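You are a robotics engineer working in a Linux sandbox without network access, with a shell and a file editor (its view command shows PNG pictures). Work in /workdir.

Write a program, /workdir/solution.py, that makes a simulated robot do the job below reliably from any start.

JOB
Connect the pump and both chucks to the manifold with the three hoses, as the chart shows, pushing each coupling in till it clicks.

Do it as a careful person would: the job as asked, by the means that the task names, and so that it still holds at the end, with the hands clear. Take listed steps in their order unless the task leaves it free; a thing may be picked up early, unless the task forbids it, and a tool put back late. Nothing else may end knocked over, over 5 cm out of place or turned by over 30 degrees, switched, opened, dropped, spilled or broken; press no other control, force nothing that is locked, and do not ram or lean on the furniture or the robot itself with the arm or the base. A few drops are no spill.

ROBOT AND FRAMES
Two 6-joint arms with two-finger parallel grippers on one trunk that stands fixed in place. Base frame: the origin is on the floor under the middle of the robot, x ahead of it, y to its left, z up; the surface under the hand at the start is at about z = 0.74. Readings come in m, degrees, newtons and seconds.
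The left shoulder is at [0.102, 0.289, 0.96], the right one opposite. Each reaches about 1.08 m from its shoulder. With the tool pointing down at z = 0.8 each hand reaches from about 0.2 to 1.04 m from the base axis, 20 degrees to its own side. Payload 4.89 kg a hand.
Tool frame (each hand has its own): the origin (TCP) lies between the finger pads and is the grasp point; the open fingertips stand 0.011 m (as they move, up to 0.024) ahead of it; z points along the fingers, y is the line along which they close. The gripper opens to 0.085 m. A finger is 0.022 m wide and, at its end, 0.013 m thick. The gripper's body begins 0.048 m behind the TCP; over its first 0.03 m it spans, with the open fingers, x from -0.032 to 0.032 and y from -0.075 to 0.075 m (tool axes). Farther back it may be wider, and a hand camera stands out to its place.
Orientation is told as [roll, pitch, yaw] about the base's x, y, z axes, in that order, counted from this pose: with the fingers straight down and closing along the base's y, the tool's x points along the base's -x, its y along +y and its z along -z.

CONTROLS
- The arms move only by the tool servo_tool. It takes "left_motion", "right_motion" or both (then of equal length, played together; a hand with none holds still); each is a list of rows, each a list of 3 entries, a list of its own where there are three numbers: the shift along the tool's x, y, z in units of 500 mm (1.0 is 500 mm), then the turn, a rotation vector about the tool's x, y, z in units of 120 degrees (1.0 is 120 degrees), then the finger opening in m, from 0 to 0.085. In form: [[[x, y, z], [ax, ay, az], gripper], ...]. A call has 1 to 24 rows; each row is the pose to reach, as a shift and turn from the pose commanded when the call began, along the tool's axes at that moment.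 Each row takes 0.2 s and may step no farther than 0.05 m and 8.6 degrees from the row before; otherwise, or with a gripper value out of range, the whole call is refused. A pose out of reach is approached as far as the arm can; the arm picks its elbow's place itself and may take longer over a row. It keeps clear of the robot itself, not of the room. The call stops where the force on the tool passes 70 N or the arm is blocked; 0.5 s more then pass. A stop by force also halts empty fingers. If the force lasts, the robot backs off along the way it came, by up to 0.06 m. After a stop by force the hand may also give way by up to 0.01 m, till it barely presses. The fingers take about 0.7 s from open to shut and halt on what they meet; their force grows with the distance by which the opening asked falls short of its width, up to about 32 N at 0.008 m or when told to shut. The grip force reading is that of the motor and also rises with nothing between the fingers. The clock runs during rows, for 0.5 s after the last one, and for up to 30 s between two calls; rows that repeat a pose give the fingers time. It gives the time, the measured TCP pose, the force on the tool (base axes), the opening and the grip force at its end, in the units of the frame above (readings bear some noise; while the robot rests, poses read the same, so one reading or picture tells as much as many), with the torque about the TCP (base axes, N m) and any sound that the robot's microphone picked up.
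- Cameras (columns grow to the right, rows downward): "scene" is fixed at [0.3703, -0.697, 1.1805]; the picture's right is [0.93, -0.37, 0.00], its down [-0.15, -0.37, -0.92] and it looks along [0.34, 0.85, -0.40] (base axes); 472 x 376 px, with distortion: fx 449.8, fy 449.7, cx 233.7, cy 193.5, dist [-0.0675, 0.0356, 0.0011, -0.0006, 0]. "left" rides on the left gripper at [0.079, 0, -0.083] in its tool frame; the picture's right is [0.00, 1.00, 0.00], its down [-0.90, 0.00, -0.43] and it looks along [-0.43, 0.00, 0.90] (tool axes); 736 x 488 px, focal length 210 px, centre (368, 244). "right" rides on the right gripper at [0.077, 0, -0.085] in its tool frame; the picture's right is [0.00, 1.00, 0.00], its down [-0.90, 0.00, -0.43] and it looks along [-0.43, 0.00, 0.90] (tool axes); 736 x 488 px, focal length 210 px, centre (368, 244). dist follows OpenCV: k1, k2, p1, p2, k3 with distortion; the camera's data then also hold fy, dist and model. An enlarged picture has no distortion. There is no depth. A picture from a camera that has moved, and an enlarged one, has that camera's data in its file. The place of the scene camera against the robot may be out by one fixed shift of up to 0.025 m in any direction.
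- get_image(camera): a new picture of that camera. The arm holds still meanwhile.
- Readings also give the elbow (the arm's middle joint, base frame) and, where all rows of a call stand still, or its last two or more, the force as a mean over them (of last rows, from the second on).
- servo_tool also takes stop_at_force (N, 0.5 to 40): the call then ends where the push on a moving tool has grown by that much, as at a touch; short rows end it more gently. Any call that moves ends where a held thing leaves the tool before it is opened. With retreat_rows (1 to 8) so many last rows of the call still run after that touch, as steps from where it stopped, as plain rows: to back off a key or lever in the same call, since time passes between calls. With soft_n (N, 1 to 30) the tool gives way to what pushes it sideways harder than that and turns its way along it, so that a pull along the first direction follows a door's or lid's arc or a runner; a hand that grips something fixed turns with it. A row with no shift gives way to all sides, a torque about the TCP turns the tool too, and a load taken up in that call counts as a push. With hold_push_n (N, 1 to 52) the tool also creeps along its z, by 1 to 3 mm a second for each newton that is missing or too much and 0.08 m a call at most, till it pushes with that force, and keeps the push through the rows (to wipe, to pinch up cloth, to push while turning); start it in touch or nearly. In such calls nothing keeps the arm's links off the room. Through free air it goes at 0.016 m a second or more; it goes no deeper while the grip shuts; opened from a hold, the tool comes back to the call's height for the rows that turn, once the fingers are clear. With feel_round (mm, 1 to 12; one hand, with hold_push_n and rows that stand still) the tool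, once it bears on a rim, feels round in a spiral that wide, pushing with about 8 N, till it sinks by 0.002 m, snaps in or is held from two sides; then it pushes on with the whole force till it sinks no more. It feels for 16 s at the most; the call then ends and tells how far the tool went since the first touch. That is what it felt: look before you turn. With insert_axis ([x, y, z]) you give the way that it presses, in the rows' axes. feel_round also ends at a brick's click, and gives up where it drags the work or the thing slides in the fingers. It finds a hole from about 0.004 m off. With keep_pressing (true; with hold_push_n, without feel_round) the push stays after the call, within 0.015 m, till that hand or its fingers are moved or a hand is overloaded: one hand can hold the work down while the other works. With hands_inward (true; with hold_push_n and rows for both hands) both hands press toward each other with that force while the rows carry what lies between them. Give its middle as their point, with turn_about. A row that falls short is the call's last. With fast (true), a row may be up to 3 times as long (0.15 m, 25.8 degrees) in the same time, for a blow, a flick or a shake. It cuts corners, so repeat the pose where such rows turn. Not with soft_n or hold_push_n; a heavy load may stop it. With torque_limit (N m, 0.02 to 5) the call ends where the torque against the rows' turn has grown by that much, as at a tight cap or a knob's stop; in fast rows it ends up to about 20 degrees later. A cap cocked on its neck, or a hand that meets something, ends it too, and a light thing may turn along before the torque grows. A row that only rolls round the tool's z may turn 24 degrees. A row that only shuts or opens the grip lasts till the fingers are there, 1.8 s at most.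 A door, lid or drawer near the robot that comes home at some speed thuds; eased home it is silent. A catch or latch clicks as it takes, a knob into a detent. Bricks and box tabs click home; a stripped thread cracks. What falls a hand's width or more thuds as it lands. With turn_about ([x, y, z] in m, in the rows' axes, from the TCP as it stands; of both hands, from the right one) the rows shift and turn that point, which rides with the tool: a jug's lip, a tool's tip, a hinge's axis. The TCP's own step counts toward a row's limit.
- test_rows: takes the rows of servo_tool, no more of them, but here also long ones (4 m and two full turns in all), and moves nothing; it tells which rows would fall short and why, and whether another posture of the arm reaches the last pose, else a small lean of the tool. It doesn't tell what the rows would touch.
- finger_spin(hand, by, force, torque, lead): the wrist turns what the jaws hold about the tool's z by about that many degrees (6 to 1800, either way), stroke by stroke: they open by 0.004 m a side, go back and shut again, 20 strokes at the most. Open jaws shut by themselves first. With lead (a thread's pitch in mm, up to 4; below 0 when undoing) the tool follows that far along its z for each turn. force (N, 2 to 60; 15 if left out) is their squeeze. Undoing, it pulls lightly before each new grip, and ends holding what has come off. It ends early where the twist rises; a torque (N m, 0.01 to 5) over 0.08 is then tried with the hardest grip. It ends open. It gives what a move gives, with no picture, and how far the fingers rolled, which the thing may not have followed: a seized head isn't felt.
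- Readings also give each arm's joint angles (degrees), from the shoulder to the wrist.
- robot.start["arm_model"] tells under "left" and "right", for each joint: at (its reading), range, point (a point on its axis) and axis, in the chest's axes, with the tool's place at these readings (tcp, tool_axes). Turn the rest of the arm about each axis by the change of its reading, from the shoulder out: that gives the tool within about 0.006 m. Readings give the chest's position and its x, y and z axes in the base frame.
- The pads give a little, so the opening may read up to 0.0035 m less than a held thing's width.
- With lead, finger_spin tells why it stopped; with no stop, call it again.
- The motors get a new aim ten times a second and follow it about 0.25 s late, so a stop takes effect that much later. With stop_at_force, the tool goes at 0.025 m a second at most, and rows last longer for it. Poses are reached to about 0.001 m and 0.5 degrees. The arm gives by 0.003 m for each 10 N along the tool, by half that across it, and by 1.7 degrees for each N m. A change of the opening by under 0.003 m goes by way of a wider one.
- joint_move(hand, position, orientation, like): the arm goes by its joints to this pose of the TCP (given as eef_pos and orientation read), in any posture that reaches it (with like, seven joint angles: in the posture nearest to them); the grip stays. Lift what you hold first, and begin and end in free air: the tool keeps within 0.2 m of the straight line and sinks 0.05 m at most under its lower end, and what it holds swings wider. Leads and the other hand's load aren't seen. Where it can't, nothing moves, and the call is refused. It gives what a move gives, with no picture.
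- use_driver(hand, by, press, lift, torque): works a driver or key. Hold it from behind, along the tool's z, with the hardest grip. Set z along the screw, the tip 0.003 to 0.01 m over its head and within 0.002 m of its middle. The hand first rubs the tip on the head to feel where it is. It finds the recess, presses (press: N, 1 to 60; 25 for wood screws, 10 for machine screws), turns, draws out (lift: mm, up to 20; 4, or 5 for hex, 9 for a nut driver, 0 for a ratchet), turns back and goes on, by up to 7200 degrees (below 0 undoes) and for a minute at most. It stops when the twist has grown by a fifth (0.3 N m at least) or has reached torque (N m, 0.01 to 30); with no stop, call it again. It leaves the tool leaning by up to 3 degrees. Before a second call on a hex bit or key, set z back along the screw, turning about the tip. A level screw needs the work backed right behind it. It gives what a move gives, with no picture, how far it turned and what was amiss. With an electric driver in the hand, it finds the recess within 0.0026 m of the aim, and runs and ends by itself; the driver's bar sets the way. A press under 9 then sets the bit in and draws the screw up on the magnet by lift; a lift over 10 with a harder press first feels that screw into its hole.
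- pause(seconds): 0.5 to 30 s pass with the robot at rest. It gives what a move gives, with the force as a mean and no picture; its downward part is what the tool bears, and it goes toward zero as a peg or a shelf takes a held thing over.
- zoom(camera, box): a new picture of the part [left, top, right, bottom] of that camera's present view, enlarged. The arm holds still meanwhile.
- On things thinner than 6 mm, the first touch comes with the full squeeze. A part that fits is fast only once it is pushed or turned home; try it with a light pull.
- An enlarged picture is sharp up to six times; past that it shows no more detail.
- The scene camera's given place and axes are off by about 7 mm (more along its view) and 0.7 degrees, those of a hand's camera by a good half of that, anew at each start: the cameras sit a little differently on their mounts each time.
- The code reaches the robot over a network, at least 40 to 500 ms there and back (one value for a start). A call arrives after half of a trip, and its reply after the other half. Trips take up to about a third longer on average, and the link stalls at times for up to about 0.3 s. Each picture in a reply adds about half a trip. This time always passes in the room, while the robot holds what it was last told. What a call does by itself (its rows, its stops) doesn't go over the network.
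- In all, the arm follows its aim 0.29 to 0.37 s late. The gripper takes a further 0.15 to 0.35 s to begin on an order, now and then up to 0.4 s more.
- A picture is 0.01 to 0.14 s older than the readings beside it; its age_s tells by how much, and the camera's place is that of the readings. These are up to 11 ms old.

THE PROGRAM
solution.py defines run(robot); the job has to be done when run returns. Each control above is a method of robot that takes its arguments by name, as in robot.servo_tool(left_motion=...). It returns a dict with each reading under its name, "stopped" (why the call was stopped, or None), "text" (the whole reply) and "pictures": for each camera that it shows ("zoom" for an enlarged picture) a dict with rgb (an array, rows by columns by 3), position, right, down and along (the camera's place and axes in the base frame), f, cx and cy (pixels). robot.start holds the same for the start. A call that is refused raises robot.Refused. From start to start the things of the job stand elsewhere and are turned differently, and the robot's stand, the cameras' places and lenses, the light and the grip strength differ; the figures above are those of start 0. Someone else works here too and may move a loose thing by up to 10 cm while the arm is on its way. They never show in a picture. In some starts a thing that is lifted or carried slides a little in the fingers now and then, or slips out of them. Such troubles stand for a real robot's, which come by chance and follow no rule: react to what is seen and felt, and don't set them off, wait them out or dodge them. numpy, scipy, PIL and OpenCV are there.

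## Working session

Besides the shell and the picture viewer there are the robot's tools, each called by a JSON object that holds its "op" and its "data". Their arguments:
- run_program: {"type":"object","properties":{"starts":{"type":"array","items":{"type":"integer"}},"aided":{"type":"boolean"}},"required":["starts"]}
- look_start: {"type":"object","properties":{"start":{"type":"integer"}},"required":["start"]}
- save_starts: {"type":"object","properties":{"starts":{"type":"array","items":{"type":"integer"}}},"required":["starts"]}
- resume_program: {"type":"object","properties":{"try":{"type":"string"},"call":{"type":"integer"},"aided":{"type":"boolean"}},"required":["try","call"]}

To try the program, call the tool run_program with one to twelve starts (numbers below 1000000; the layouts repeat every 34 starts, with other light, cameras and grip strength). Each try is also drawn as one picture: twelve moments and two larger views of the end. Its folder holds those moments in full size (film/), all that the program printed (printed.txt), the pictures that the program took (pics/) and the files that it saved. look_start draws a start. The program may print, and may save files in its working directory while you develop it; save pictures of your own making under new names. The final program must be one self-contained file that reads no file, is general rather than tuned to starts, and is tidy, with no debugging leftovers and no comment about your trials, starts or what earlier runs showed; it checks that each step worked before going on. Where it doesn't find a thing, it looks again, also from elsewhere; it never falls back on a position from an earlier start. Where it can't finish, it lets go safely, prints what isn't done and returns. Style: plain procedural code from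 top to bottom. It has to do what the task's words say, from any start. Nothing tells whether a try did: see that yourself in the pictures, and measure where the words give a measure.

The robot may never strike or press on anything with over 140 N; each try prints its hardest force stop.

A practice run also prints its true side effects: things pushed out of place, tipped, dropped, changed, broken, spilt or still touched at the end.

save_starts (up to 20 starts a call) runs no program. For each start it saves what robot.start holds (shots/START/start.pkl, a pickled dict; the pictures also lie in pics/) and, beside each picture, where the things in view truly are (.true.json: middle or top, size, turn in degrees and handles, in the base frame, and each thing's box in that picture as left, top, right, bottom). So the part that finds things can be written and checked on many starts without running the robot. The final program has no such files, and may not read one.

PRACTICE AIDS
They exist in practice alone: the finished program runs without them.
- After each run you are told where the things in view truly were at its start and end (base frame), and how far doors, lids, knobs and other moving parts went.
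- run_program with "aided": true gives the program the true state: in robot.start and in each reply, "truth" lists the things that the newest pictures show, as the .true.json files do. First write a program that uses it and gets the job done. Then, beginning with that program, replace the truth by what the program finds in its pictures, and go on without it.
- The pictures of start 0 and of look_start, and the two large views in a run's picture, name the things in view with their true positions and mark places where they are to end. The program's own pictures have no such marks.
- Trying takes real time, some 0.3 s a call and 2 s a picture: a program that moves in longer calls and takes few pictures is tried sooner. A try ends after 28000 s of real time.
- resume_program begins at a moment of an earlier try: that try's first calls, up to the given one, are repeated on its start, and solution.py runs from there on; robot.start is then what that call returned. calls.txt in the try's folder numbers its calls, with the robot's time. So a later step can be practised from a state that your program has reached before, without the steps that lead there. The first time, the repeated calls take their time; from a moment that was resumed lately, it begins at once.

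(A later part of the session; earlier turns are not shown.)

```bash
cd /workdir && sleep 2 && sed -n 1,420p solution.py
```

```text
"""Connects the pump and both chucks to the manifold with the three hoses.

The chart joins the two ports that are ringed in a hose's colour: black from the pump to the
manifold's PUMP port, blue from A to chuck A, red from B to chuck B.

The hand cameras first find the six ports, which also calibrates their mounts. Then, one coupling at
a time, the program looks at the table, grips a coupling, checks how it sits in the fingers, pushes it
in until it clicks and tries it with a light pull. At the end it looks closely at every port.
"""
import itertools
from types import SimpleNamespace

import cv2
import numpy as np
from scipy import ndimage
from scipy.optimize import least_squares
from scipy.spatial import cKDTree
from scipy.spatial.transform import Rotation

HANDS = ("left", "right")
COLOURS = ("black", "blue", "red")
# For each hose colour, the names of its port on the manifold and of its port on another device.
CHART = {"black": ("manifold PUMP", "pump"), "blue": ("manifold A", "chuck A"), "red": ("manifold B", "chuck B")}
UP = np.array([0.0, 0.0, 1.0])
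FINGERS_DOWN = np.diag([-1.0, 1.0, -1.0])

# Sizes of the things, in metres.
TABLE_Z = 0.74
PORT_HEIGHT, LYING_HEIGHT = 0.032, 0.0085
HOLE_RADIUS, RING_INNER, RING_OUTER = 0.0044, 0.0078, 0.0117
BODY_HALF, BODY_ROUNDING = np.array([0.0148, 0.0083, 0.0083]), 0.0028
NIPPLE_TIP, SEATED, HOSE_START = 0.028, 0.015, 0.023  # from the middle of a coupling's body
HOSE_RADIUS, HOSE_LENGTH = 0.003, 0.42
# The half width, depth and height of each device, under the name of the port in the middle of its face.
DEVICES = {"pump": (0.049, 0.110, 0.079), "manifold A": (0.079, 0.056, 0.060),
           "chuck A": (0.044, 0.099, 0.059), "chuck B": (0.044, 0.099, 0.059)}

# A coupling is held with the fingers leaning towards its nipple and its middle this far past the TCP.
GRIP_TILT, GRIP_DEPTH, GRIP_OPENING = 10.0, 0.0195, 0.028
USUAL_GRIP = SimpleNamespace(offset=np.array([0.0, 0.0, GRIP_DEPTH]), tilt=GRIP_TILT)
HOSE_GRIP_HEIGHT = 0.0255  # of the TCP over the table
# The half-open fingers' outer corners in the tool frame, from the tips upwards.
FINGER_EDGE = np.array([[0.012, 0.030, 0.024], [0.013, 0.032, -0.010], [0.015, 0.052, -0.028], [0.020, 0.064, -0.055]])

WIDE_BOX = (158, 2, 578, 280)  # the part of a hand camera's picture that is clear of the gripper
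SCAN_SHIFTS = np.array([[0.0, 0.0, 0.0], [-0.06, 0.1, -0.03], [0.02, -0.1, -0.03]])  # three places to look from
MOST_GOES = 45


# ---------------------------------------------------------------- geometry and cameras

def heading(yaw):
    return np.array([np.cos(np.radians(yaw)), np.sin(np.radians(yaw)), 0.0])


def yaw_of(direction):
    return float(np.degrees(np.arctan2(direction[1], direction[0])))


def wrap(angle):
    return (angle + 180.0) % 360.0 - 180.0


def tool_axes(yaw, tilt):
    """The tool's axes with the fingers leaning by tilt towards the heading yaw."""
    return Rotation.from_euler("xyz", [0.0, -tilt, yaw], degrees=True).as_matrix() @ FINGERS_DOWN


def tilt_of(axes):
    return float(np.degrees(np.arctan2(-axes[2, 0], -axes[2, 2])))


def make_view(picture, mount=np.zeros(6)):
    """A picture with its camera's pose, corrected by the mount's shift and turn (camera axes)."""
    axes = np.column_stack([picture["right"], picture["down"], picture["along"]])
    return SimpleNamespace(rgb=picture["rgb"], picture=picture, f=picture["f"],
                           centre=np.array([picture["cx"], picture["cy"]]) - 0.5,
                           position=np.asarray(picture["position"]) + axes @ mount[:3],
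                           axes=axes @ Rotation.from_rotvec(mount[3:]).as_matrix())


def project(view, points):
    local = (np.asarray(points) - view.position) @ view.axes
    return view.centre + view.f * local[..., :2] / np.maximum(local[..., 2:], 1e-4)


def on_plane(view, pixels, point, normal):
    """Where the rays through these pixels meet a plane."""
    flat = (np.asarray(pixels, float) - view.centre) / view.f
    rays = np.concatenate([flat, np.ones(flat.shape[:-1] + (1,))], -1) @ view.axes.T
    return view.position + rays * (((point - view.position) @ normal) / (rays @ normal))[..., None]


def sample(view, points, image=None):
    """The picture's values at a grid of points in space, and which of them it shows."""
    image = view.rgb if image is None else image
    pixels = project(view, points).astype(np.float32)
    limit = np.array(image.shape[1::-1]) - 1
    values = cv2.remap(image.astype(np.float32), pixels[..., 0], pixels[..., 1], cv2.INTER_LINEAR,
                       borderMode=cv2.BORDER_REPLICATE)
    return values, ((pixels >= 0) & (pixels <= limit)).all(-1)


def grid(origin, across, down, columns, rows):
    return origin + np.asarray(columns)[None, :, None] * across + np.asarray(rows)[:, None, None] * down


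# ---------------------------------------------------------------- seeing the ports

def ring_template(step):
    span = np.arange(-round(0.0145 / step), round(0.0145 / step) + 1) * step
    radius = np.hypot(*np.meshgrid(span, span))
    dark = (radius < HOLE_RADIUS) | ((radius > RING_INNER) & (radius < RING_OUTER))
    template = cv2.GaussianBlur(1.0 - dark.astype(np.float32), (0, 0), 0.001 / step)
    return template - cv2.GaussianBlur(template, (0, 0), 0.004 / step)


def ring_match(view, points, step):
    """How much the picture looks like a port at each point of a grid on an upright plane."""
    rgb, shown = sample(view, points)
    shade = np.log(rgb.min(-1) + 8.0)
    shade -= cv2.GaussianBlur(shade, (0, 0), 0.004 / step)
    template = ring_template(step)
    half = len(template) // 2
    score = np.zeros(shade.shape, np.float32)
    score[half:-half, half:-half] = cv2.matchTemplate(shade, template, cv2.TM_CCOEFF_NORMED)
    return score * (ndimage.minimum_filter(shown, 2 * half - 1) > 0)


def fit_ring(view, guess, inward, reach):
    """The middle and colour of the port near guess, on the upright plane through it, or None."""
    side = np.cross(UP, inward)
    span = np.arange(-(reach + 0.016), reach + 0.016, 0.0005)
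    points = grid(guess, side, UP, span, span)
    score = ring_match(view, points, 0.0005)
    if score.max() < 0.45:
        return None
    middle = points[np.unravel_index(score.argmax(), score.shape)]
    radii = np.arange(0.002, 0.0140, 0.00025)
    turns = np.linspace(0, 2 * np.pi, 72, endpoint=False)
    spokes = np.cos(turns)[:, None] * side + np.sin(turns)[:, None] * UP
    waves = np.column_stack([np.cos(turns), np.sin(turns), np.cos(2 * turns), np.sin(2 * turns)])
    for _ in range(6):
        rgb, _ = sample(view, middle + radii[None, :, None] * spokes[:, None, :])
        shade = np.log(rgb.mean(-1) + 20.0)
        shade -= shade.mean(1, keepdims=True)
        profile = np.median(shade, 0)
        slope = np.gradient(profile, radii)
        shifts = -((shade - profile) @ slope) / (slope @ slope)
        weights = np.ones(len(turns))
        for _ in range(4):
            terms = np.linalg.lstsq(waves * weights[:, None], shifts * weights, rcond=None)[0]
            weights = 1.0 / np.sqrt(1.0 + ((shifts - waves @ terms) / 0.00015) ** 2)
        middle = middle + terms[0] * side + terms[1] * UP
    if np.percentile(np.abs(shifts - waves @ terms), 85) > 0.0003:
        return None
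    band = np.median(rgb[:, (radii > 0.009) & (radii < 0.0105)], (0, 1)) + 8.0
    gap = np.median(rgb[:, (radii > 0.0055) & (radii < 0.0068)], (0, 1)) + 8.0
    tint = np.log(band / gap)
    colour = "red" if tint[0] - tint[1] > 0.3 else "blue" if tint[2] - tint[0] > 0.45 else "black"
    return SimpleNamespace(middle=middle, colour=colour, picture=view.picture, pixel=project(view, middle))


def find_rings(view):
    """All ports that a picture shows on faces turned towards the robot."""
    ahead, side = heading(0), heading(90)
    level = (TABLE_Z + PORT_HEIGHT) * UP
    peaks = []
    for x in np.arange(view.position[0] + 0.1, view.position[0] + 0.5, 0.012):
        points = grid(level + x * ahead, side, UP, view.position[1] + np.arange(-0.45, 0.45, 0.001),
                      np.arange(-0.022, 0.0225, 0.001))
        score = ring_match(view, points, 0.001)
        best = (score > 0.5) & (score == ndimage.maximum_filter(score, 15))
        peaks += zip(score[best], points[best])
    rings = []
    for _, point in sorted(peaks, key=lambda peak: -peak[0]):
        point = on_plane(view, project(view, point), level, UP)
        if all(np.linalg.norm(point - ring.middle) > 0.025 for ring in rings):
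            ring = fit_ring(view, point, ahead, 0.003)
            if ring is not None:
                rings.append(ring)
    return rings


def adjust(job, sightings):
    """Solves for the ports' places and both cameras' mounts from all (arm, ring) sightings."""
    groups = []
    for arm, ring in sightings:
        for group in groups:
            if group[0][1].colour == ring.colour and np.linalg.norm(group[0][1].middle - ring.middle) < 0.07:
                group.append((arm, ring))
                break
        else:
            groups.append([(arm, ring)])
    groups = [group for group in groups if len(group) >= 3]
    if not groups:
        return []
    guesses = np.array([np.median([ring.middle for _, ring in group], 0) for group in groups])

    def misfit(unknowns):
        mounts, places = dict(zip(HANDS, unknowns[:12].reshape(2, 6))), unknowns[12:].reshape(-1, 3)
        pixels = [(project(make_view(ring.picture, mounts[arm.hand]), place) - ring.pixel) / 0.3
                  for group, place in zip(groups, places) for arm, ring in group]
        return np.concatenate(pixels + [unknowns[:12] / 0.012, (places - guesses).ravel() / 0.05])

    unknowns = np.concatenate([job.arms[hand].mount for hand in HANDS] + [guesses.ravel()])
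    for loss in ("soft_l1", "cauchy"):
        unknowns = least_squares(misfit, unknowns, loss=loss, x_scale=0.001, max_nfev=40).x
    for hand, mount in zip(HANDS, unknowns[:12].reshape(2, 6)):
        job.arms[hand].mount = mount
    ports = [SimpleNamespace(middle=place, colour=group[0][1].colour)
             for group, place in zip(groups, unknowns[12:].reshape(-1, 3))]
    return sorted(ports, key=lambda port: -port.middle[1])


# ---------------------------------------------------------------- seeing the hoses and couplings

def ramp(value, low, high):
    return np.clip((value - low) / (high - low), 0.0, 1.0)


def add_colour_maps(view):
    """Gives the view a map from 0 to 1 for each hose colour, judged against the table's wood."""
    rgb = cv2.GaussianBlur(view.rgb.astype(np.float32), (0, 0), 0.6) + 10.0
    red, green, blue = np.moveaxis(rgb, -1, 0)
    woody = (red > 1.2 * blue) & (red < 1.3 * green) & (green < 1.1 * red) & (green > 60)
    wood = np.percentile(rgb[woody], 65, axis=0) if woody.sum() > 500 else np.array([200.0, 185.0, 135.0])
    red, green, blue = np.moveaxis(rgb / wood.astype(np.float32), -1, 0)
    redness, blueness = (red - green) / (red + green), (blue - red) / (blue + red)
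    view.maps = {"red": ramp(redness, 0.06, 0.40), "blue": ramp(blueness, 0.20, 0.56)}
    plain = 1.0 - cv2.dilate(ramp(view.maps["red"] + view.maps["blue"], 0.3, 0.7), np.ones((3, 3), np.uint8))
    grey = ramp(np.maximum(red, green), 0.85, 0.5) * ramp(blueness, 0.0, 0.08) * plain
    view.maps["black"] = cv2.morphologyEx(grey, cv2.MORPH_OPEN, np.ones((3, 3), np.uint8))
    view.dark = ramp(np.maximum(red, green), 0.55, 0.30) * plain
    view.wood = (np.abs(redness) < 0.06) & (blueness > -0.2) & (blueness < 0.06) & (green > 0.4)
    return view


def box_corners(origin, ahead, along, across, up):
    """The corners of an upright box, given by its spans ahead, to the left and upwards."""
    return origin + np.array(list(itertools.product(along, across, up))) @ [ahead, np.cross(UP, ahead), UP]


def device_boxes(job):
    """The devices and their mounting tabs."""
    boxes = []
    for port in job.ports:
        if port.name in DEVICES:
            half, depth, height = DEVICES[port.name]
            foot, tabs = port.middle - PORT_HEIGHT * UP, half + 0.025
            boxes.append(box_corners(foot, job.inward, (-0.001, depth), (-half - 0.002, half + 0.002), (0.0, height)))
            boxes.append(box_corners(foot, job.inward, (depth / 2 - 0.016, depth), (-tabs, tabs), (0.0, 0.006)))
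    return boxes


def coupling_box(pose, margin):
    half = BODY_HALF + margin
    return box_corners(pose[:3], heading(pose[3]), (-HOSE_START, half[0]), (-half[1], half[1]), (-half[2], half[2]))


def without(view, boxes, keep=None):
    """A copy of the view whose colour maps are cleared where it shows these boxes."""
    keep = np.ones(view.rgb.shape[:2], np.float32) if keep is None else keep
    for corners in boxes:
        if ((corners - view.position) @ view.axes[:, 2]).min() > 0.02:
            cv2.fillConvexPoly(keep, cv2.convexHull(np.round(project(view, corners)).astype(np.int32)), 0.0)
    maps = {colour: view.maps[colour] * keep for colour in COLOURS}
    return SimpleNamespace(**{**vars(view), "maps": {**maps, "table": keep}})


def table_only(job, view):
    """A copy of the view whose colour maps are cleared off the table and on the devices and fingers."""
    keep = np.zeros(view.rgb.shape[:2], np.float32)
    width = int(0.012 * view.f / (view.position[2] - job.table)) | 1
    wood = cv2.morphologyEx(view.wood.astype(np.uint8), cv2.MORPH_OPEN, np.ones((5, 5), np.uint8))
    patches, count = ndimage.label(cv2.dilate(wood, np.ones((width, width), np.uint8)))
    if count:
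        largest = patches == 1 + np.bincount(patches.ravel())[1:].argmax()
        cv2.fillConvexPoly(keep, cv2.convexHull(cv2.findNonZero(wood * largest)), 1.0)
    return without(view, device_boxes(job) + [view.fingers], keep)


def coupling_axes(poses):
    """A coupling's pose is its body's middle, then yaw, nose-up pitch and roll in degrees."""
    angles = np.asarray(poses)[..., [5, 4, 3]] * [1.0, -1.0, 1.0]
    return Rotation.from_euler("xyz", angles, degrees=True).as_matrix()


def outline(eyes):
    """The outline of a coupling's colour as seen from each eye: points, outward normals, weights."""
    core = BODY_HALF - BODY_ROUNDING
    corners = np.array(list(itertools.product((-1.0, 1.0), repeat=3)))
    points, normals, weights = [], [], []
    for axis, count in enumerate((7, 4, 4)):
        signs = np.repeat(corners[corners[:, axis] > 0], count, 0)
        places = signs * core
        places[:, axis] = np.tile((np.arange(count) + 0.5) / count * 2 - 1, 4) * core[axis]
        signs[:, axis] = 0.0
        rays = places - eyes[:, None]
        across = np.cross(rays / np.linalg.norm(rays, axis=-1, keepdims=True), np.eye(3)[axis])
        length = np.linalg.norm(across, axis=-1) + 1e-9
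        agrees = across * signs
        normal = np.abs(across) * signs / length[..., None]
        points.append(places + BODY_ROUNDING * normal)
        normals.append(normal)
        weights.append(length * 2 * core[axis] / count * ((agrees.min(-1) >= 0) | (agrees.max(-1) <= 0)))
    rays = corners * core - eyes[:, None]
    first = np.cross(rays, [0.01, 1.0, 0.0])
    second = np.cross(rays, first)
    first, second = (way / np.linalg.norm(way, axis=-1, keepdims=True) for way in (first, second))
    for turn in (np.arange(12) + 0.5) * np.pi / 6:
        normal = np.cos(turn) * first + np.sin(turn) * second
        points.append(corners * core + BODY_ROUNDING * normal)
        normals.append(normal)
        weights.append(BODY_ROUNDING * np.pi / 3 * ((normal * corners).min(-1) >= 0))
    points, normals, weights = (np.concatenate(part, 1) for part in (points, normals, weights))
    rays = points - eyes[:, None]
    rays /= np.linalg.norm(rays, axis=-1, keepdims=True)
    weights *= np.linalg.norm(np.cross(rays, np.array([-0.019, 0.0, 0.0]) - points), axis=-1) > 0.0065
    turns = np.arctan2(eyes[:, 2], eyes[:, 1])[:, None] + np.array([-0.5, 0.0, 0.5])
    rim = np.stack([np.full_like(turns, -HOSE_START), HOSE_RADIUS * np.cos(turns), HOSE_RADIUS * np.sin(turns)], -1)
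    rays = rim - eyes[:, None]
    forward = np.cross(rays, np.cross([1.0, 0.0, 0.0], rays))
    forward /= np.linalg.norm(forward, axis=-1, keepdims=True)
    return (np.concatenate([points, rim], 1), np.concatenate([normals, forward], 1),
            np.concatenate([weights, np.full(turns.shape, 0.004)], 1))


def outline_score(view, colour, poses, band):
    """For each pose, the share of the outline that has the colour inside it and not outside."""
    axes = coupling_axes(poses)
    points, normals, weights = outline(np.einsum("nij,ni->nj", axes, view.position - poses[:, :3]))
    turned = axes.transpose(0, 2, 1)
    inner, outer = (sample(view, poses[:, None, :3] + (points + sign * band * normals) @ turned, view.maps[colour])[0]
                    for sign in (-1.0, 1.0))
    return (inner * (1.0 - outer) * weights).sum(1) / weights.sum(1)


def fit_coupling(views, colour, guess, spread, bands, count=300):
    """The pose about guess, within some spread, whose outline suits the views best, and its score."""
    random = np.random.default_rng(0)
    spread = np.asarray(spread, float)
    best, factor = np.array(guess, float), np.diag(spread)
    for band in bands:
        poses = best + random.standard_normal((count, 6)) @ factor
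        poses[0] = best
        scores = np.mean([outline_score(view, colour, poses, band) for view in views], 0)
        merit = scores - 0.004 * (((poses - guess) / (spread + 1e-9)) ** 2).sum(1)
        order = np.argsort(-merit)
        best, score = poses[order[0]], scores[order[0]]
        leading = poses[order[:count // 12]] - best
        scatter = 0.7 * leading.T @ leading / len(leading) + 0.15 * factor.T @ factor
        free = spread > 0
        factor[np.ix_(free, free)] = np.linalg.cholesky(scatter[np.ix_(free, free)]).T
    return best, float(score)


def hose_behind(view, colour, pose):
    """How plainly a hose of that colour leaves the coupling's rear end."""
    axes = coupling_axes(pose)
    points = grid(pose[:3], axes[:, 1], -axes[:, 0], np.arange(-0.006, 0.0061, 0.001), np.arange(0.025, 0.05, 0.002))
    return float(sample(view, points, view.maps[colour])[0].max(1).mean())


def right_way_round(view, colour, pose):
    """The pose or its reverse, whichever has the hose at its rear and the bright ferrule in between."""
    ways = np.array([pose, pose + [0, 0, 0, 180, 0, 0]])
    merit = outline_score(view, colour, ways, 0.0015) + [0.3 * hose_behind(view, colour, way) for way in ways]
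    return ways[merit.argmax()]


def find_couplings(job, view, colour):
    """The loose couplings of one colour in a view from above, as (pose, score), the best first."""
    step, level = 0.0015, job.table + LYING_HEIGHT
    points = grid(np.append(job.row[:2], level + 0.003), np.cross(UP, job.inward), job.inward,
                  np.arange(-0.75, 0.75, step), np.arange(-0.42, 0.1, step))
    values, shown = sample(view, points, view.maps[colour])
    disc = cv2.getStructuringElement(cv2.MORPH_ELLIPSE, (11, 11)).astype(np.float32)
    filled = cv2.filter2D(values * shown, -1, disc / disc.sum())
    standing_out = filled - cv2.blur(values, (31, 31))
    peaks = (filled > 0.55) & (standing_out > 0.3) & (standing_out == ndimage.maximum_filter(standing_out, 17))
    found = []
    for point in points[peaks][np.argsort(-standing_out[peaks])[:6]]:
        starts = np.array([[point[0], point[1], level, yaw, 0.0, 0.0] for yaw in range(-90, 90, 10)])
        start = starts[outline_score(view, colour, starts, 0.004).argmax()]
        pose, _ = fit_coupling([view], colour, start, (0.004, 0.004, 0, 25, 0, 0), (0.004, 0.003, 0.002, 0.002), 150)
        pose = right_way_round(view, colour, pose)
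        pose, score = fit_coupling([view], colour, pose, (0.002, 0.002, 0, 6, 0, 0), (0.002, 0.0015, 0.0015), 120)
        pose[3] = wrap(pose[3])
        if score > 0.3:
            found.append((pose, score + 0.3 * hose_behind(view, colour, pose)))
    return sorted(found, key=lambda item: -item[1])


def in_the_way(view, own, pose):
    """For each colour, how far (0 to 1) such a hose lies over a coupling or where the fingers come down."""
    ways = heading(pose[3] + 90), heading(pose[3])
    beside = grid(pose[:3] - 0.003 * UP, *ways, np.r_[-0.029:-0.0105:0.001, 0.011:0.0295:0.001], np.r_[-0.014:0.0145:0.001])
    over = grid(pose[:3] + 0.006 * UP, *ways, np.r_[-0.008:0.0085:0.001], np.r_[-0.013:NIPPLE_TIP:0.001])
    around = without(view, [coupling_box(pose, 0.002)]).maps
    strict = {**view.maps, "black": view.dark * view.maps["table"]}
    shares = {}
    for colour in COLOURS:
        area = (sample(view, beside, around[colour])[0] > 0.6).sum()
        if colour != own:
            area += (sample(view, over, strict[colour])[0] > 0.6).sum()
        shares[colour] = float(ramp(area, 10, 50))
    return shares


# ---------------------------------------------------------------- moving and looking

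def read(job, reply):
    """Keeps the readings of a reply."""
    for hand, arm in job.arms.items():
        turn = Rotation.from_euler("xyz", reply[hand + "_orientation"], degrees=True)
        arm.position, arm.axes = np.array(reply[hand + "_eef_pos"]), turn.as_matrix() @ FINGERS_DOWN
        arm.force = np.array(reply.get(hand + "_mean force", reply[hand + "_contact_force"]))
        arm.width = reply[hand + "_gripper_width"]
    return reply
```

```bash
cd /workdir && sed -n 420,760p solution.py
```

```text
    return reply


def rows_through(arm, poses, step, least=1):
    """Rows that lead the tool from its last aim through these (position, axes) poses."""
    rows = [arm.aim]
    for position, axes in poses:
        start, start_axes = rows[-1]
        spin = Rotation.from_matrix(start_axes.T @ axes).as_rotvec()
        count = int(np.ceil(max(least, np.linalg.norm(position - start) / step, np.linalg.norm(spin) / 0.13)))
        rows += [(start + part * (position - start), start_axes @ Rotation.from_rotvec(part * spin).as_matrix())
                 for part in np.arange(1, count + 1) / count]
    return rows[1:]


def as_motion(arm, rows):
    start, start_axes = arm.aim
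    return [[(start_axes.T @ (position - start) / 0.5).tolist(),
             (Rotation.from_matrix(start_axes.T @ axes).as_rotvec(degrees=True) / 120.0).tolist(), arm.opening]
            for position, axes in rows]


def rows_for_call(arm, rows):
    """How many of these rows one call can take."""
    return len(list(itertools.takewhile(lambda row: max(map(np.linalg.norm, row[:2])) < 0.9, as_motion(arm, rows[:24]))))


def play(job, paths, **options):
    """Plays the rows of one or both hands, given under their names; returns the last reply."""
    arms = [job.arms[hand] for hand in paths]
    while True:
        count = min(rows_for_call(arm, paths[arm.hand]) for arm in arms)
        motions = {arm.hand + "_motion": as_motion(arm, paths[arm.hand][:count]) for arm in arms}
        reply = read(job, job.robot.servo_tool(**motions, **options))
        missed = max(np.linalg.norm(arm.position - paths[arm.hand][count - 1][0]) for arm in arms)
        cut_short = reply["stopped"] or "out of reach" in reply["text"] or missed > 0.015 or "hold_push_n" in options
        for arm in arms:
            arm.aim = (arm.position, arm.axes) if cut_short else paths[arm.hand][count - 1]
        paths = {hand: rows[count:] for hand, rows in paths.items()}
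        if cut_short or not any(paths.values()):
            return reply


def move(job, arm, *poses, step=0.045, rest=0, **options):
    """Moves one hand through the poses, and rests there for so many rows."""
    rows = rows_through(arm, poses, step)
    return play(job, {arm.hand: rows + rows[-1:] * rest}, **options)


def move_both(job, goals):
    """Moves both hands at once, each straight to the pose given under its name."""
    count = max(len(rows_through(arm, [goals[hand]], 0.045)) for hand, arm in job.arms.items())
    paths = {hand: rows_through(arm, [goals[hand]], 0.045, count) for hand, arm in job.arms.items()}
    return play(job, {hand: rows + rows[-1:] for hand, rows in paths.items()})


def settle(job, arm, pose, within=0.0008, **options):
    """Moves a hand to a pose and corrects it by the readings; True if it got there."""
    for _ in range(4):
        if move(job, arm, pose, **options)["stopped"]:
            return False
        arm.aim = (arm.position, arm.axes)
        if np.linalg.norm(arm.position - pose[0]) < within:
            break
    return np.linalg.norm(arm.position - pose[0]) < 0.005


def set_fingers(job, arm, opening):
    arm.opening = opening
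    move(job, arm, arm.aim, rest=2)


def rise(job, arm, height):
    """Takes a hand straight up until it is at least that far over the table."""
    if arm.position[2] < job.table + height - 0.005:
        move(job, arm, (np.append(arm.aim[0][:2], job.table + height), arm.aim[1]))


def parked(job, arm):
    return np.array([0.6, 0.47 * arm.side, job.table + 0.3]), tool_axes(0, 10)


def look(job, arm, box):
    """An enlarged picture from a hand's camera."""
    view = make_view(job.robot.zoom(camera=arm.hand, box=[int(edge) for edge in box])["pictures"]["zoom"], arm.mount)
    corners = np.array(list(itertools.product((-0.014, 0.014), (-0.062, 0.062), (-0.02, 0.026))))
    view.fingers = arm.position + corners @ arm.axes.T
    return view


def look_at(job, arm, point, span):
    """An enlarged picture about a point, span metres from top to bottom, with its colour maps."""
    turned = {name: arm.axes @ way for name, way in arm.lens.items()}
    whole = make_view({**arm.picture, **turned, "position": arm.position + turned["position"]}, arm.mount)
    size = np.array(whole.rgb.shape[1::-1])
    half = size / 2 * np.clip(span * whole.f / np.linalg.norm(point - whole.position) / size[1], 1 / 6, 1)
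    middle = np.clip(project(whole, point), half, size - half)
    return add_colour_maps(look(job, arm, np.concatenate([middle - half, middle + half])))


def pose_to_see(arm, target, yaw, tilt, distance, below=10.0):
    """The tool's pose from which its camera sees target that many degrees clear of the fingertips."""
    slant = np.radians(tilt + 25.5 - below)
    axes = tool_axes(yaw, tilt)
    return target - distance * (np.sin(slant) * heading(yaw) - np.cos(slant) * UP) - axes @ arm.lens["position"], axes


def begin(robot):
    """What the program knows of the robot and the job."""
    job = SimpleNamespace(robot=robot, table=TABLE_Z, ports=[], arms={hand: SimpleNamespace(hand=hand) for hand in HANDS})
    read(job, robot.start)
    for arm, side in zip(job.arms.values(), (1.0, -1.0)):
        arm.side, arm.aim, arm.opening, arm.mount = side, (arm.position, arm.axes), 0.085, np.zeros(6)
        arm.picture, arm.shoulder = robot.start["pictures"][arm.hand], np.array([0.06, 0.42 * side])
        arm.lens = {name: arm.axes.T @ arm.picture[name] for name in ("right", "down", "along")}
        arm.lens["position"] = arm.axes.T @ (arm.picture["position"] - arm.position)
    return job


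# ---------------------------------------------------------------- finding the ports

def park(job):
    """Takes both hands up and out to their own sides."""
    for arm in job.arms.values():
        rise(job, arm, 0.15)
    move_both(job, {hand: parked(job, arm) for hand, arm in job.arms.items()})


def see_rings(job, arm, pose):
    move(job, arm, pose, rest=1)
    return [(arm, ring) for ring in find_rings(look(job, arm, WIDE_BOX))]


def name_ports(ports):
    """Names the ports after the chart; False unless they are the six that it shows."""
    for port in ports:
        on_manifold = sum(np.linalg.norm(port.middle - other.middle) < 0.08 for other in ports) > 1
        port.name = CHART[port.colour][0 if on_manifold else 1]
        port.plug, port.clicked, port.latched, port.tries, port.misses = None, False, False, 0, 0
    return sorted(port.name for port in ports) == sorted(itertools.chain(*CHART.values()))


def survey(job):
    """Looks at the ports from several sides with each hand; True once all six are known."""
    sightings = []
    park(job)
    for back, outward, swing in ((0.0, 0.0, 32.0), (0.06, 0.12, 24.0), (-0.06, -0.1, 38.0)):
        for arm in job.arms.values():
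            stand = np.array([0.68 - back, 0.08 + (0.2 + outward) * arm.side, TABLE_Z + 0.21])
            first = see_rings(job, arm, (stand, tool_axes(0, 35)))
            sightings += first
            if first:
                outermost = max((ring.middle for _, ring in first), key=lambda middle: middle[1] * arm.side)
                target = outermost - 0.13 * arm.side * heading(90)
                for yaw, tilt, distance in ((0, 12, 0.24), (swing, 35, 0.25), (0, 52, 0.22), (-swing, 35, 0.25)):
                    sightings += see_rings(job, arm, pose_to_see(arm, target, yaw, tilt, distance))
            park(job)
        ports = adjust(job, sightings)
        if name_ports(ports):
            job.ports, job.row = ports, np.mean([port.middle for port in ports], 0)
            job.table = job.row[2] - PORT_HEIGHT
            job.yaw = yaw_of(ports[0].middle - ports[-1].middle) - 90
            job.inward = heading(job.yaw)
            return True
    return False


# ---------------------------------------------------------------- seeing how things lie

def at_port(job, port, gap=0.0):
    """The pose of a coupling in line with a port, that far out of its seat."""
    return np.concatenate([port.middle - (SEATED + gap) * job.inward, [job.yaw, 0.0, 0.0]])


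def gap_to_seat(job, port, pose):
    return (at_port(job, port) - pose)[:3] @ job.inward


def plug_boxes(job):
    return [coupling_box(port.plug, 0.002) for port in job.ports if port.plug is not None]


def scan(job, shift):
    """Takes a view of the table from above with each hand."""
    for arm in job.arms.values():
        rise(job, arm, 0.12)
    middle = np.append(job.row[:2], job.table + 0.32) - 0.09 * job.inward + shift
    move_both(job, {hand: (middle + 0.2 * arm.side * heading(90), tool_axes(0, 0)) for hand, arm in job.arms.items()})
    job.views = [add_colour_maps(look(job, arm, WIDE_BOX)) for arm in job.arms.values()]
    job.tables = [table_only(job, view) for view in job.views]


def nearest_view(views, point):
    return min(views, key=lambda view: np.linalg.norm(view.position - point))


def scanned(job, name, points):
    """One map of the last scan at a grid of points, each from the camera nearer to it."""
    left, right = (np.multiply(*sample(view, points, view.maps[name])) for view in job.tables)
    return np.where(points[..., 1] > np.mean([view.position[1] for view in job.tables]), left, right)


def follow_hose(job, colour, pose):
    """Places 0.01 m apart along the hose that leaves a coupling, as poses that head towards it."""
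    view = nearest_view(job.tables, pose[:3])
    point = on_plane(view, project(view, pose[:3] - HOSE_START * heading(pose[3])), (job.table + 0.004) * UP, UP)
    yaw, turns, course, unseen = pose[3], np.arange(-24, 25, 3), [], 0
    while len(course) < HOSE_LENGTH / 0.01 and unseen < 5:
        course.append(np.concatenate([point, [yaw, 0.0, 0.0]]))
        ways = np.array([heading(yaw + turn) for turn in turns])
        filled = scanned(job, colour, point - np.arange(0.004, 0.021, 0.002)[:, None] * ways[:, None]).mean(1)
        unseen = 0 if filled.max() > 0.25 else unseen + 1
        if not unseen:
            weights = np.maximum(filled - 0.004 * np.abs(turns) - 0.7 * filled.max(), 0.0) + 1e-6
            yaw += np.average(turns, weights=weights)
        point = point - 0.01 * heading(yaw)
    return np.array(course[:len(course) - unseen + 1])


def plug_in_port(job, view, port, least):
    """The pose of the coupling that a view shows in a port with at least that score, or None."""
    view = SimpleNamespace(**{**vars(view), "maps": {**view.maps, "black": view.dark}})
    fits = [fit_coupling([view], port.colour, at_port(job, port, gap), (0.003, 0.001, 0.0005, 3, pitch, 0),
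                         (0.003, 0.002, 0.0015, 0.001, 0.001), 150) for gap, pitch in ((0.001, 1), (0.008, 8))]
    pose, score = max(fits, key=lambda fit: fit[1])
    if score < least or hose_behind(view, port.colour, pose) < 0.4:
        return None
    pose[:3] += min(0.0, gap_to_seat(job, port, pose)) * job.inward
    return pose


def couplings_on_table(job, colour, count):
    """The poses of at most that many loose couplings of a colour in the last scan, from left to right."""
    seen = [item for view in job.tables for item in find_couplings(job, without(view, plug_boxes(job)), colour)]
    poses = []
    for pose, score in sorted(seen, key=lambda item: -item[1]):
        if score > 0.5 and all(np.linalg.norm((pose - other)[:2]) > 0.025 for other in poses):
            poses.append(pose)
    return sorted(poses[:count], key=lambda pose: -pose[1])


def loose_ends(job):
    """The couplings that still have to be pushed in, each with its port and what lies in its way."""
    ends = [SimpleNamespace(pose=port.plug, port=port) for port in job.ports if port.plug is not None and not port.latched]
    for colour in COLOURS:
        free = [port for port in job.ports if port.colour == colour and port.plug is None]
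        poses = couplings_on_table(job, colour, len(free)) if free else []
        if len(poses) == 1 and follow_hose(job, colour, poses[0])[-1, 3] < poses[0][3]:
            free.reverse()
        ends += [SimpleNamespace(pose=pose, port=port) for pose, port in zip(poses, free)]
    for end in ends:
        end.hindered = in_the_way(nearest_view(job.tables, end.pose[:3]), end.port.colour, end.pose)
    return ends


# ---------------------------------------------------------------- choosing what to do next

def hose_course(first, second):
    """Roughly how a hose would lie between couplings at these two poses, from nipple to nipple."""
    part = np.linspace(0.0, 1.0, 50)[:, None]
    ways = [heading(pose[3]) for pose in (first, second)]
    ends = [pose[:3] - HOSE_START * way for pose, way in zip((first, second), ways)]
    for bulge in np.arange(0.02, 0.4, 0.01):
        points = ((1 - part) ** 2 * ((1 + 2 * part) * ends[0] - 3 * part * bulge * ways[0])
                  + part ** 2 * ((3 - 2 * part) * ends[1] - 3 * (1 - part) * bulge * ways[1]))
        if np.linalg.norm(np.diff(points, axis=0), axis=1).sum() > HOSE_LENGTH:
            break
    return np.vstack([first[:3] + 0.01 * ways[0], points, second[:3] + 0.01 * ways[1]])[:, :2]


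def next_end(job, ends):
    """The first of the order in which the fewest couplings get covered by hoses before their turn."""
    cover = {}
    for colour in COLOURS:
        ports = [port for port in job.ports if port.colour == colour]
        own = [index for index, end in enumerate(ends) if end.port.colour == colour]
        cover[colour, ()] = [end.hindered[colour] for end in ends]
        for moved in [part for count in (1, 2) for part in itertools.combinations(own, count)]:
            lying = {ends[index].port.name: ends[index].pose for index in own if index not in moved}
            ports.sort(key=lambda port: port.name in lying)
            course = hose_course(*(lying.get(port.name, at_port(job, port)) for port in ports))
            gaps = [np.linalg.norm((course[:30] if end.port.colour == colour else course) - end.pose[:2], axis=1).min()
                    for end in ends]
            cover[colour, moved] = 0.7 * ramp(np.array(gaps), 0.075, 0.025)

    def cost(order):
        total = 0.0
        for place, index in enumerate(order):
            for colour in COLOURS:
                moved = tuple(sorted(other for other in order[:place] if ends[other].port.colour == colour))
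                total += cover[colour, moved][index] * 0.9 ** place
            total += 0.02 * (place > 0 and ends[order[place - 1]].port.colour != ends[index].port.colour)
        first = ends[order[0]].port
        begun = any(port.latched for port in job.ports if port.colour == first.colour)
        return total + 0.2 * max(0, first.tries - 2) - 0.03 * begun - 1.0 * (first.plug is not None)

    order = min(itertools.permutations(range(len(ends))), key=cost)
    return ends[order[0]]


def spare_reach(arm, pose):
    """How much farther an arm could stretch while it holds a coupling at this pose."""
    wrist = pose[:2] - 0.045 * heading(pose[3])[:2]
    return 0.92 - np.linalg.norm(wrist - arm.shoulder)


def best_arm(job, *poses):
    """The arm that reaches the first pose, and the others as well as may be."""
    able = [arm for arm in job.arms.values() if spare_reach(arm, poses[0]) > 0]
    return max(able or job.arms.values(), key=lambda arm: min(spare_reach(arm, pose) for pose in poses))


def fingers_fit(job, position, axes):
    """Whether the half-open fingers are clear of the devices with the tool at this pose."""
    points = np.array([edge * [x, y, 1] for edge in FINGER_EDGE for x in (-1, 1) for y in np.linspace(-1, 1, 5)])
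    level = np.column_stack([job.inward, np.cross(UP, job.inward), UP])
    points = (position + points @ axes.T) @ level
    return not any(((points > (box @ level).min(0)) & (points < (box @ level).max(0))).all(1).any()
                   for box in device_boxes(job))


def free_spot(job, colour, pose, course=(), sideways=1.0):
    """A place on the table near a pose, clear of the devices, the table's edge and the other hoses."""
    points = grid(np.append(pose[:2], job.table + 0.004), heading(90), heading(0), *[np.arange(-0.3, 0.3, 0.003)] * 2)
    taken = scanned(job, "table", points) < 0.5
    own = (np.abs((points - pose[:3]) @ coupling_axes(pose))[..., :2] < [0.036, 0.014]).all(-1) & (len(course) > 0)
    for other in COLOURS:
        if other != colour:
            taken |= (scanned(job, other, points) > 0.7) & ~own
    things = np.vstack([points[taken][:, :2], np.reshape(course, (-1, 6))[16:, :2]])
    spots = points[::3, ::3].reshape(-1, 3)
    room = cKDTree(things).query(spots[:, :2], distance_upper_bound=0.1)[0] if len(things) else 0.1
    ahead, aside = (spots - pose[:3]) @ heading(pose[3]), (spots - pose[:3]) @ heading(pose[3] + 90)
    cost = np.hypot(np.where(ahead > 0, 2 * sideways, 1.0) * ahead, sideways * aside) + 12.0 * np.maximum(0.0, 0.052 - room)
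    cost += 5.0 * np.maximum(0.0, (spots - job.row) @ job.inward + 0.065)
    return np.concatenate([spots[cost.argmin(), :2], [job.table + LYING_HEIGHT, pose[3], 0.0, 0.0]])


# ---------------------------------------------------------------- handling a coupling

def holding_pose(grip, pose, lift=0.0):
```

```bash
cd /workdir && sed -n 760,1100p solution.py
```

```text
def holding_pose(grip, pose, lift=0.0):
    """The tool's pose that puts a coupling, held with this grip, at a pose or that far above it."""
    axes = tool_axes(pose[3], grip.tilt + pose[4])
    return pose[:3] + lift * UP - axes @ grip.offset, axes


def held_pose(arm, grip):
    """Where the coupling in a hand is now."""
    return np.concatenate([arm.position + arm.axes @ grip.offset,
                           [yaw_of(arm.axes[:, 1]) - 90, tilt_of(arm.axes) - grip.tilt, 0.0]])


def grip_of(arm, pose):
    """The grip with which a hand holds a coupling that is at this pose."""
    return SimpleNamespace(offset=arm.axes.T @ (pose[:3] - arm.position) * [1, 0, 1], tilt=tilt_of(arm.axes) - pose[4])


def holds_coupling(arm):
    return 0.0125 < arm.width < 0.0195


def reach_over(job, arm, pose):
    """Takes one hand to a pose with its fingers half open, and the other out of its way."""
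    arm.opening = GRIP_OPENING
    move_both(job, {hand: pose if other is arm else parked(job, other) for hand, other in job.arms.items()})


def look_at_port(job, arm, port):
    """Looks closely for a coupling in a port, with a hand that is over it already."""
    rise(job, arm, 0.12)
    move(job, arm, holding_pose(USUAL_GRIP, at_port(job, port, 0.01), 0.075), rest=1)
    view = look_at(job, arm, at_port(job, port)[:3], 0.1)
    port.plug = plug_in_port(job, view, port, 0.42)


def look_at_end(job, arm, end):
    """Measures a lying coupling anew with a hand that is over it; False if it isn't there any more."""
    colour = end.port.colour
    for _ in range(3):
        if not settle(job, arm, holding_pose(USUAL_GRIP, end.pose, 0.075), within=0.005, rest=1):
            return False
        table = table_only(job, look_at(job, arm, end.pose[:3], 0.13))
        view = without(table, plug_boxes(job))
        pose, _ = fit_coupling([view], colour, end.pose, (0.004, 0.004, 0, 8, 0, 0), (0.003, 0.002, 0.0015))
        pose, score = fit_coupling([view], colour, right_way_round(view, colour, pose), (0.002, 0.002, 0, 4, 0, 0),
                                   (0.001, 0.001, 0.0007), 200)
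        if score < 0.4:
            return False
        shift, end.pose, end.hindered = pose - end.pose, pose, in_the_way(table, colour, pose)
        if abs(shift[3]) > 90:
            end.pose[3] = wrap(end.pose[3])
            return True
        if np.linalg.norm(shift[:3]) < 0.008 and abs(shift[3]) < 10:
            return True
    return False


def come_down(job, arm, pose):
    """Lowers the open fingers to a pose, feeling their way at last; returns how far short they ended."""
    position, axes = pose
    if settle(job, arm, (position + 0.04 * UP, axes), within=0.0015):
        settle(job, arm, pose, within=0.0015, step=0.005, stop_at_force=5)
    return arm.position[2] - position[2]


def pick_up(job, arm, pose):
    """Grips a coupling from above; returns the grip, or None with the fingers open again."""
    if come_down(job, arm, holding_pose(USUAL_GRIP, pose)) < 0.006:
        set_fingers(job, arm, 0.0)
        if holds_coupling(arm):
            return grip_of(arm, pose)
        set_fingers(job, arm, GRIP_OPENING)
    return None


def carry(job, arm, grip, goal):
    """Carries the held coupling over a pose, clear of the devices and plugs; False if it fell out."""
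    start = held_pose(arm, grip)
    back = start.copy()
    back[:3] -= max(0.0, (start[:3] - job.row) @ job.inward + 0.06) * job.inward
    poses = [holding_pose(grip, start, 0.015)]
    poses += [holding_pose(grip, pose, job.row[2] + 0.028 - pose[2]) for pose in (back, goal)]
    reply = move(job, arm, *poses, step=0.025)
    return holds_coupling(arm) and not reply["stopped"]


def lay_down(job, arm, grip, colour):
    """Sets the held coupling on a free part of the table nearby."""
    spot = free_spot(job, colour, held_pose(arm, grip))
    if carry(job, arm, grip, spot):
        position, axes = holding_pose(grip, spot, 0.001)
        position[2] = max(position[2], job.table + 0.028)
        move(job, arm, (position, axes), step=0.005, stop_at_force=4)


def see_grip(job, arm, colour, grip):
    """The grip as the hand's camera shows it, or None where that makes no sense."""
    expected = held_pose(arm, grip)
    view = look_at(job, arm, expected[:3], 0.065)
    view.maps["black"] = view.dark
    fits = [fit_coupling([view], colour, expected + np.append(slide * arm.axes[:, 2], [0, pitch, 0]),
                         (0.001, 0.0005, 0.003, 0, 8, 0), (0.003, 0.002, 0.0015, 0.001, 0.001, 0.0006, 0.0006, 0.0004), 200)
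            for slide, pitch in ((0.0, 0.0), (0.005, 12.0))]
    pose, score = fits[1] if fits[1][1] > fits[0][1] + 0.08 else fits[0]
    tips = [place[:3] + NIPPLE_TIP * coupling_axes(place)[:, 0] for place in (pose, expected)]
    if score < 0.25:
        return None
    return grip if abs(tips[0][2] - tips[1][2]) < 0.002 and abs(pose[4] - expected[4]) < 4 else grip_of(arm, pose)


def held_gap(job, arm, grip, port):
    return gap_to_seat(job, port, held_pose(arm, grip))


def clicks(reply):
    return "snap" in str(reply.get("heard"))


def push(job, arm, position, axes):
    """Pushes the held coupling towards a place beyond its seat, until it bears hard."""
    return move(job, arm, (position, axes), step=0.002, rest=1, stop_at_force=20)


def push_home(job, arm, grip, port):
    """Pushes the held coupling in, feeling for the hole if it meets the rim; True if it has clicked home."""
    position, axes = holding_pose(grip, at_port(job, port, -0.009))
    reply = push(job, arm, position, axes)
    if not clicks(reply) and holds_coupling(arm) and held_gap(job, arm, grip, port) > 0.0065:
        move(job, arm, (arm.position - 0.002 * job.inward, axes))
        reply = move(job, arm, arm.aim, rest=3, hold_push_n=26, feel_round=4, insert_axis=(axes.T @ job.inward).tolist())
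    port.clicked = clicks(reply) or (port.clicked and held_gap(job, arm, grip, port) < 0.002)
    return port.clicked and holds_coupling(arm)


def bears_pull(job, arm):
    """Tries the held coupling with a light pull and presses it to its seat again; True if it held."""
    seated, axes = arm.position, arm.aim[1]
    for distance in (0.0035, 0.005, 0.0065):
        move(job, arm, (seated - distance * job.inward, axes), step=0.002, rest=2)
        if arm.force @ job.inward > 4.5:
            reply = push(job, arm, seated + 0.009 * job.inward, axes)
            if not reply["stopped"]:
                move(job, arm, (arm.position, axes))
            return holds_coupling(arm)
    return False


def line_up(job, arm, grip, port):
    """Checks the grip before a port and brings the nipple close to it; returns the grip and whether it will do."""
    seen = None
    if settle(job, arm, holding_pose(grip, at_port(job, port, 0.05)), within=0.005, step=0.015, rest=1):
        seen = see_grip(job, arm, port.colour, grip) if holds_coupling(arm) else None
    if seen is None or seen.offset[2] > GRIP_DEPTH + 0.006 or abs(seen.tilt - GRIP_TILT) > 8:
        return seen or grip, False
    move(job, arm, holding_pose(seen, at_port(job, port, 0.022)), step=0.015)
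    return seen, settle(job, arm, holding_pose(seen, at_port(job, port, 0.017))) and holds_coupling(arm)


def plug_in(job, arm, grip, port):
    """Brings the held coupling into its port, or else lays it down to be gripped anew."""
    for _ in range(3):
        gap = held_gap(job, arm, grip, port)
        if gap > 0.016:
            port.clicked = False
            grip, ready = line_up(job, arm, grip, port)
            if not ready:
                break
        else:
            move(job, arm, holding_pose(grip, at_port(job, port, gap)))
        port.latched = push_home(job, arm, grip, port) and bears_pull(job, arm)
        if port.latched or not holds_coupling(arm):
            return
        move(job, arm, holding_pose(grip, at_port(job, port, 0.025)), step=0.003, stop_at_force=20)
        if held_gap(job, arm, grip, port) < 0.02:
            return
    if holds_coupling(arm):
        lay_down(job, arm, grip, port.colour)


def place_to_take_hose(job, course, turn):
    """The first place along a hose with room for the fingers, as its index and the tool's yaw, or None."""
    across, along = np.r_[-0.029:-0.0075:0.002, 0.008:0.03:0.002], np.r_[-0.013:0.014:0.002]
    for index, place in enumerate(course[2:24], 2):
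        beside = grid(place[:3], heading(place[3] + 90), heading(place[3]), across, along)
        yaw = min(wrap(place[3]) + np.array([-180, 0, 180]), key=lambda way: abs(way + turn / 2))
        if (scanned(job, "table", beside).min() > 0.5
                and fingers_fit(job, np.append(place[:2], job.table + HOSE_GRIP_HEIGHT), tool_axes(yaw, 0))
                and sum((scanned(job, other, beside) > 0.7).sum() for other in COLOURS) < 4):
            return index, yaw
    return None


def within_slack(job, colour, goal, length):
    """The goal, brought so near the hose's plugged end that this length of hose stays slack."""
    for port in job.ports:
        if port.colour == colour and port.plug is not None:
            away = (goal - port.plug[:3]) * [1, 1, 0]
            return goal - away * max(0.0, 1.0 - max(0.85 * length, 0.12) / np.linalg.norm(away))
    return goal


def draw_out(job, colour, pose, course):
    """Takes a hose near its coupling and draws that to a free place; False if there is no room for it."""
    turn = np.clip(np.clip(pose[3], -45, 45) - pose[3], -70, 70)
    found = place_to_take_hose(job, course, turn)
    if found is None:
        return False
    index, yaw = found
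    position = np.append(course[index, :2], job.table + HOSE_GRIP_HEIGHT)
    spot = free_spot(job, colour, pose, course, sideways=max(1.0, index / 5))
    if np.linalg.norm((spot - pose)[:2]) < 0.03:
        spot[:3] -= 0.03 * heading(pose[3])
    goal = spot[:3] + Rotation.from_euler("z", turn, degrees=True).apply(position - pose[:3])
    goal = within_slack(job, colour, goal, HOSE_LENGTH - 0.01 * index - np.linalg.norm((pose - course[0])[:2]))
    goal[2] = position[2] + 0.008
    arm = best_arm(job, course[index], np.append(goal, course[index, 3:]))
    reach_over(job, arm, (position + 0.1 * UP, tool_axes(yaw, 0)))
    if come_down(job, arm, (position, tool_axes(yaw, 0))) < 0.004:
        set_fingers(job, arm, 0.0)
        if 0.001 < arm.width < 0.009:
            move(job, arm, (position + 0.008 * UP, tool_axes(yaw, 0)), (goal, tool_axes(yaw + turn, 0)),
                 (goal - 0.005 * UP, tool_axes(yaw + turn, 0)), step=0.01, stop_at_force=5)
        set_fingers(job, arm, GRIP_OPENING)
    return True


def easy_to_grip(job, end):
    return abs(end.pose[3]) < 120 and fingers_fit(job, *holding_pose(USUAL_GRIP, end.pose))


def take_from_table(job, arm, end):
    """Grips a lying coupling; one that is hard to get at is drawn free for the next go instead."""
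    port = end.port
    port.misses += 1
    easy = easy_to_grip(job, end) and port.misses % 3 != 0
    if easy:
        reach_over(job, arm, holding_pose(USUAL_GRIP, end.pose, 0.11))
        if not look_at_end(job, arm, end):
            return None
        easy = easy_to_grip(job, end)
    if not easy or max(end.hindered.values()) > 0.5:
        rise(job, arm, 0.12)
        if draw_out(job, port.colour, end.pose, follow_hose(job, port.colour, end.pose)) or not easy:
            return None
    return pick_up(job, arm, end.pose)


def take_at_port(job, arm, port):
    """Grips a coupling that hangs in its port without having latched."""
    reach_over(job, arm, holding_pose(USUAL_GRIP, port.plug, 0.11))
    look_at_port(job, arm, port)
    return None if port.plug is None else pick_up(job, arm, port.plug)


def connect(job, end):
    """One go at bringing a coupling into its port; the hand is empty afterwards."""
    port, lying = end.port, end.port.plug is None
    arm = best_arm(job, end.pose, at_port(job, port))
    grip = take_from_table(job, arm, end) if lying else take_at_port(job, arm, port)
    port.tries, port.plug = port.tries + 1, None
    if grip is None:
        return
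    port.misses = 0
    stage = at_port(job, port, 0.05)
    if lying and spare_reach(arm, at_port(job, port)) < 0:
        stage[:2] = job.row[0] - 0.13, -0.03 * arm.side
        if carry(job, arm, grip, stage):
            lay_down(job, arm, grip, port.colour)
    elif not lying or carry(job, arm, grip, stage):
        plug_in(job, arm, grip, port)
    set_fingers(job, arm, GRIP_OPENING)
    if port.latched:
        port.plug = at_port(job, port)
    elif np.linalg.norm((held_pose(arm, grip) - at_port(job, port))[:3]) < 0.035:
        look_at_port(job, arm, port)


# ---------------------------------------------------------------- the job

def check_plugs(job):
    """Looks closely at every port; a coupling counts as latched only while it shows in its seat."""
    for port in job.ports:
        for arm in job.arms.values():
            rise(job, arm, 0.14)
        arm = best_arm(job, at_port(job, port))
        reach_over(job, arm, holding_pose(USUAL_GRIP, at_port(job, port), 0.11))
        look_at_port(job, arm, port)
        if port.plug is None and port.latched:
            port.plug = plug_in_port(job, nearest_view(job.views, port.middle), port, 0.3)
        if port.plug is None or gap_to_seat(job, port, port.plug) > 0.0025:
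            port.latched = False


def fetch_lost_end(job):
    """Follows a hose from its plugged end as far as it shows, and draws the rest into view."""
    for port, other in itertools.permutations(job.ports, 2):
        if port.colour == other.colour and port.plug is None and other.plug is not None:
            course = follow_hose(job, port.colour, other.plug)[::-1]
            course[:, 3] += wrap(course[0, 3] + 180) - course[0, 3]
            pose = course[0].copy()
            pose[:3] += (HOSE_START + np.clip(HOSE_LENGTH - 0.01 * len(course), 0.0, 0.15)) * heading(pose[3])
            if draw_out(job, port.colour, pose, course):
                return


def connect_all(job):
    """Works until every port shows its latched coupling, or there is nothing more to try."""
    fruitless = 0
    for _ in range(MOST_GOES):
        scan(job, SCAN_SHIFTS[fruitless % 3])
        ends = loose_ends(job)
        fruitless = 0 if ends else fruitless + 1
        if ends:
            connect(job, next_end(job, ends))
        elif fruitless % 3 == 1:
            check_plugs(job)
            if all(port.latched for port in job.ports) or fruitless > 9:
                return
        elif fruitless % 3 == 0:
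            fetch_lost_end(job)


def run(robot):
    job = begin(robot)
    try:
        if survey(job):
            connect_all(job)
    except robot.Refused as refusal:
        print("A call was refused:", refusal)
        for arm in job.arms.values():
            set_fingers(job, arm, max(arm.opening, GRIP_OPENING))
    park(job)
    done = [port.name for port in job.ports if port.latched]
    missing = [name for name in itertools.chain(*CHART.values()) if name not in done]
    print("Not connected: " + ", ".join(missing) if missing else "All three hoses are connected.")
```

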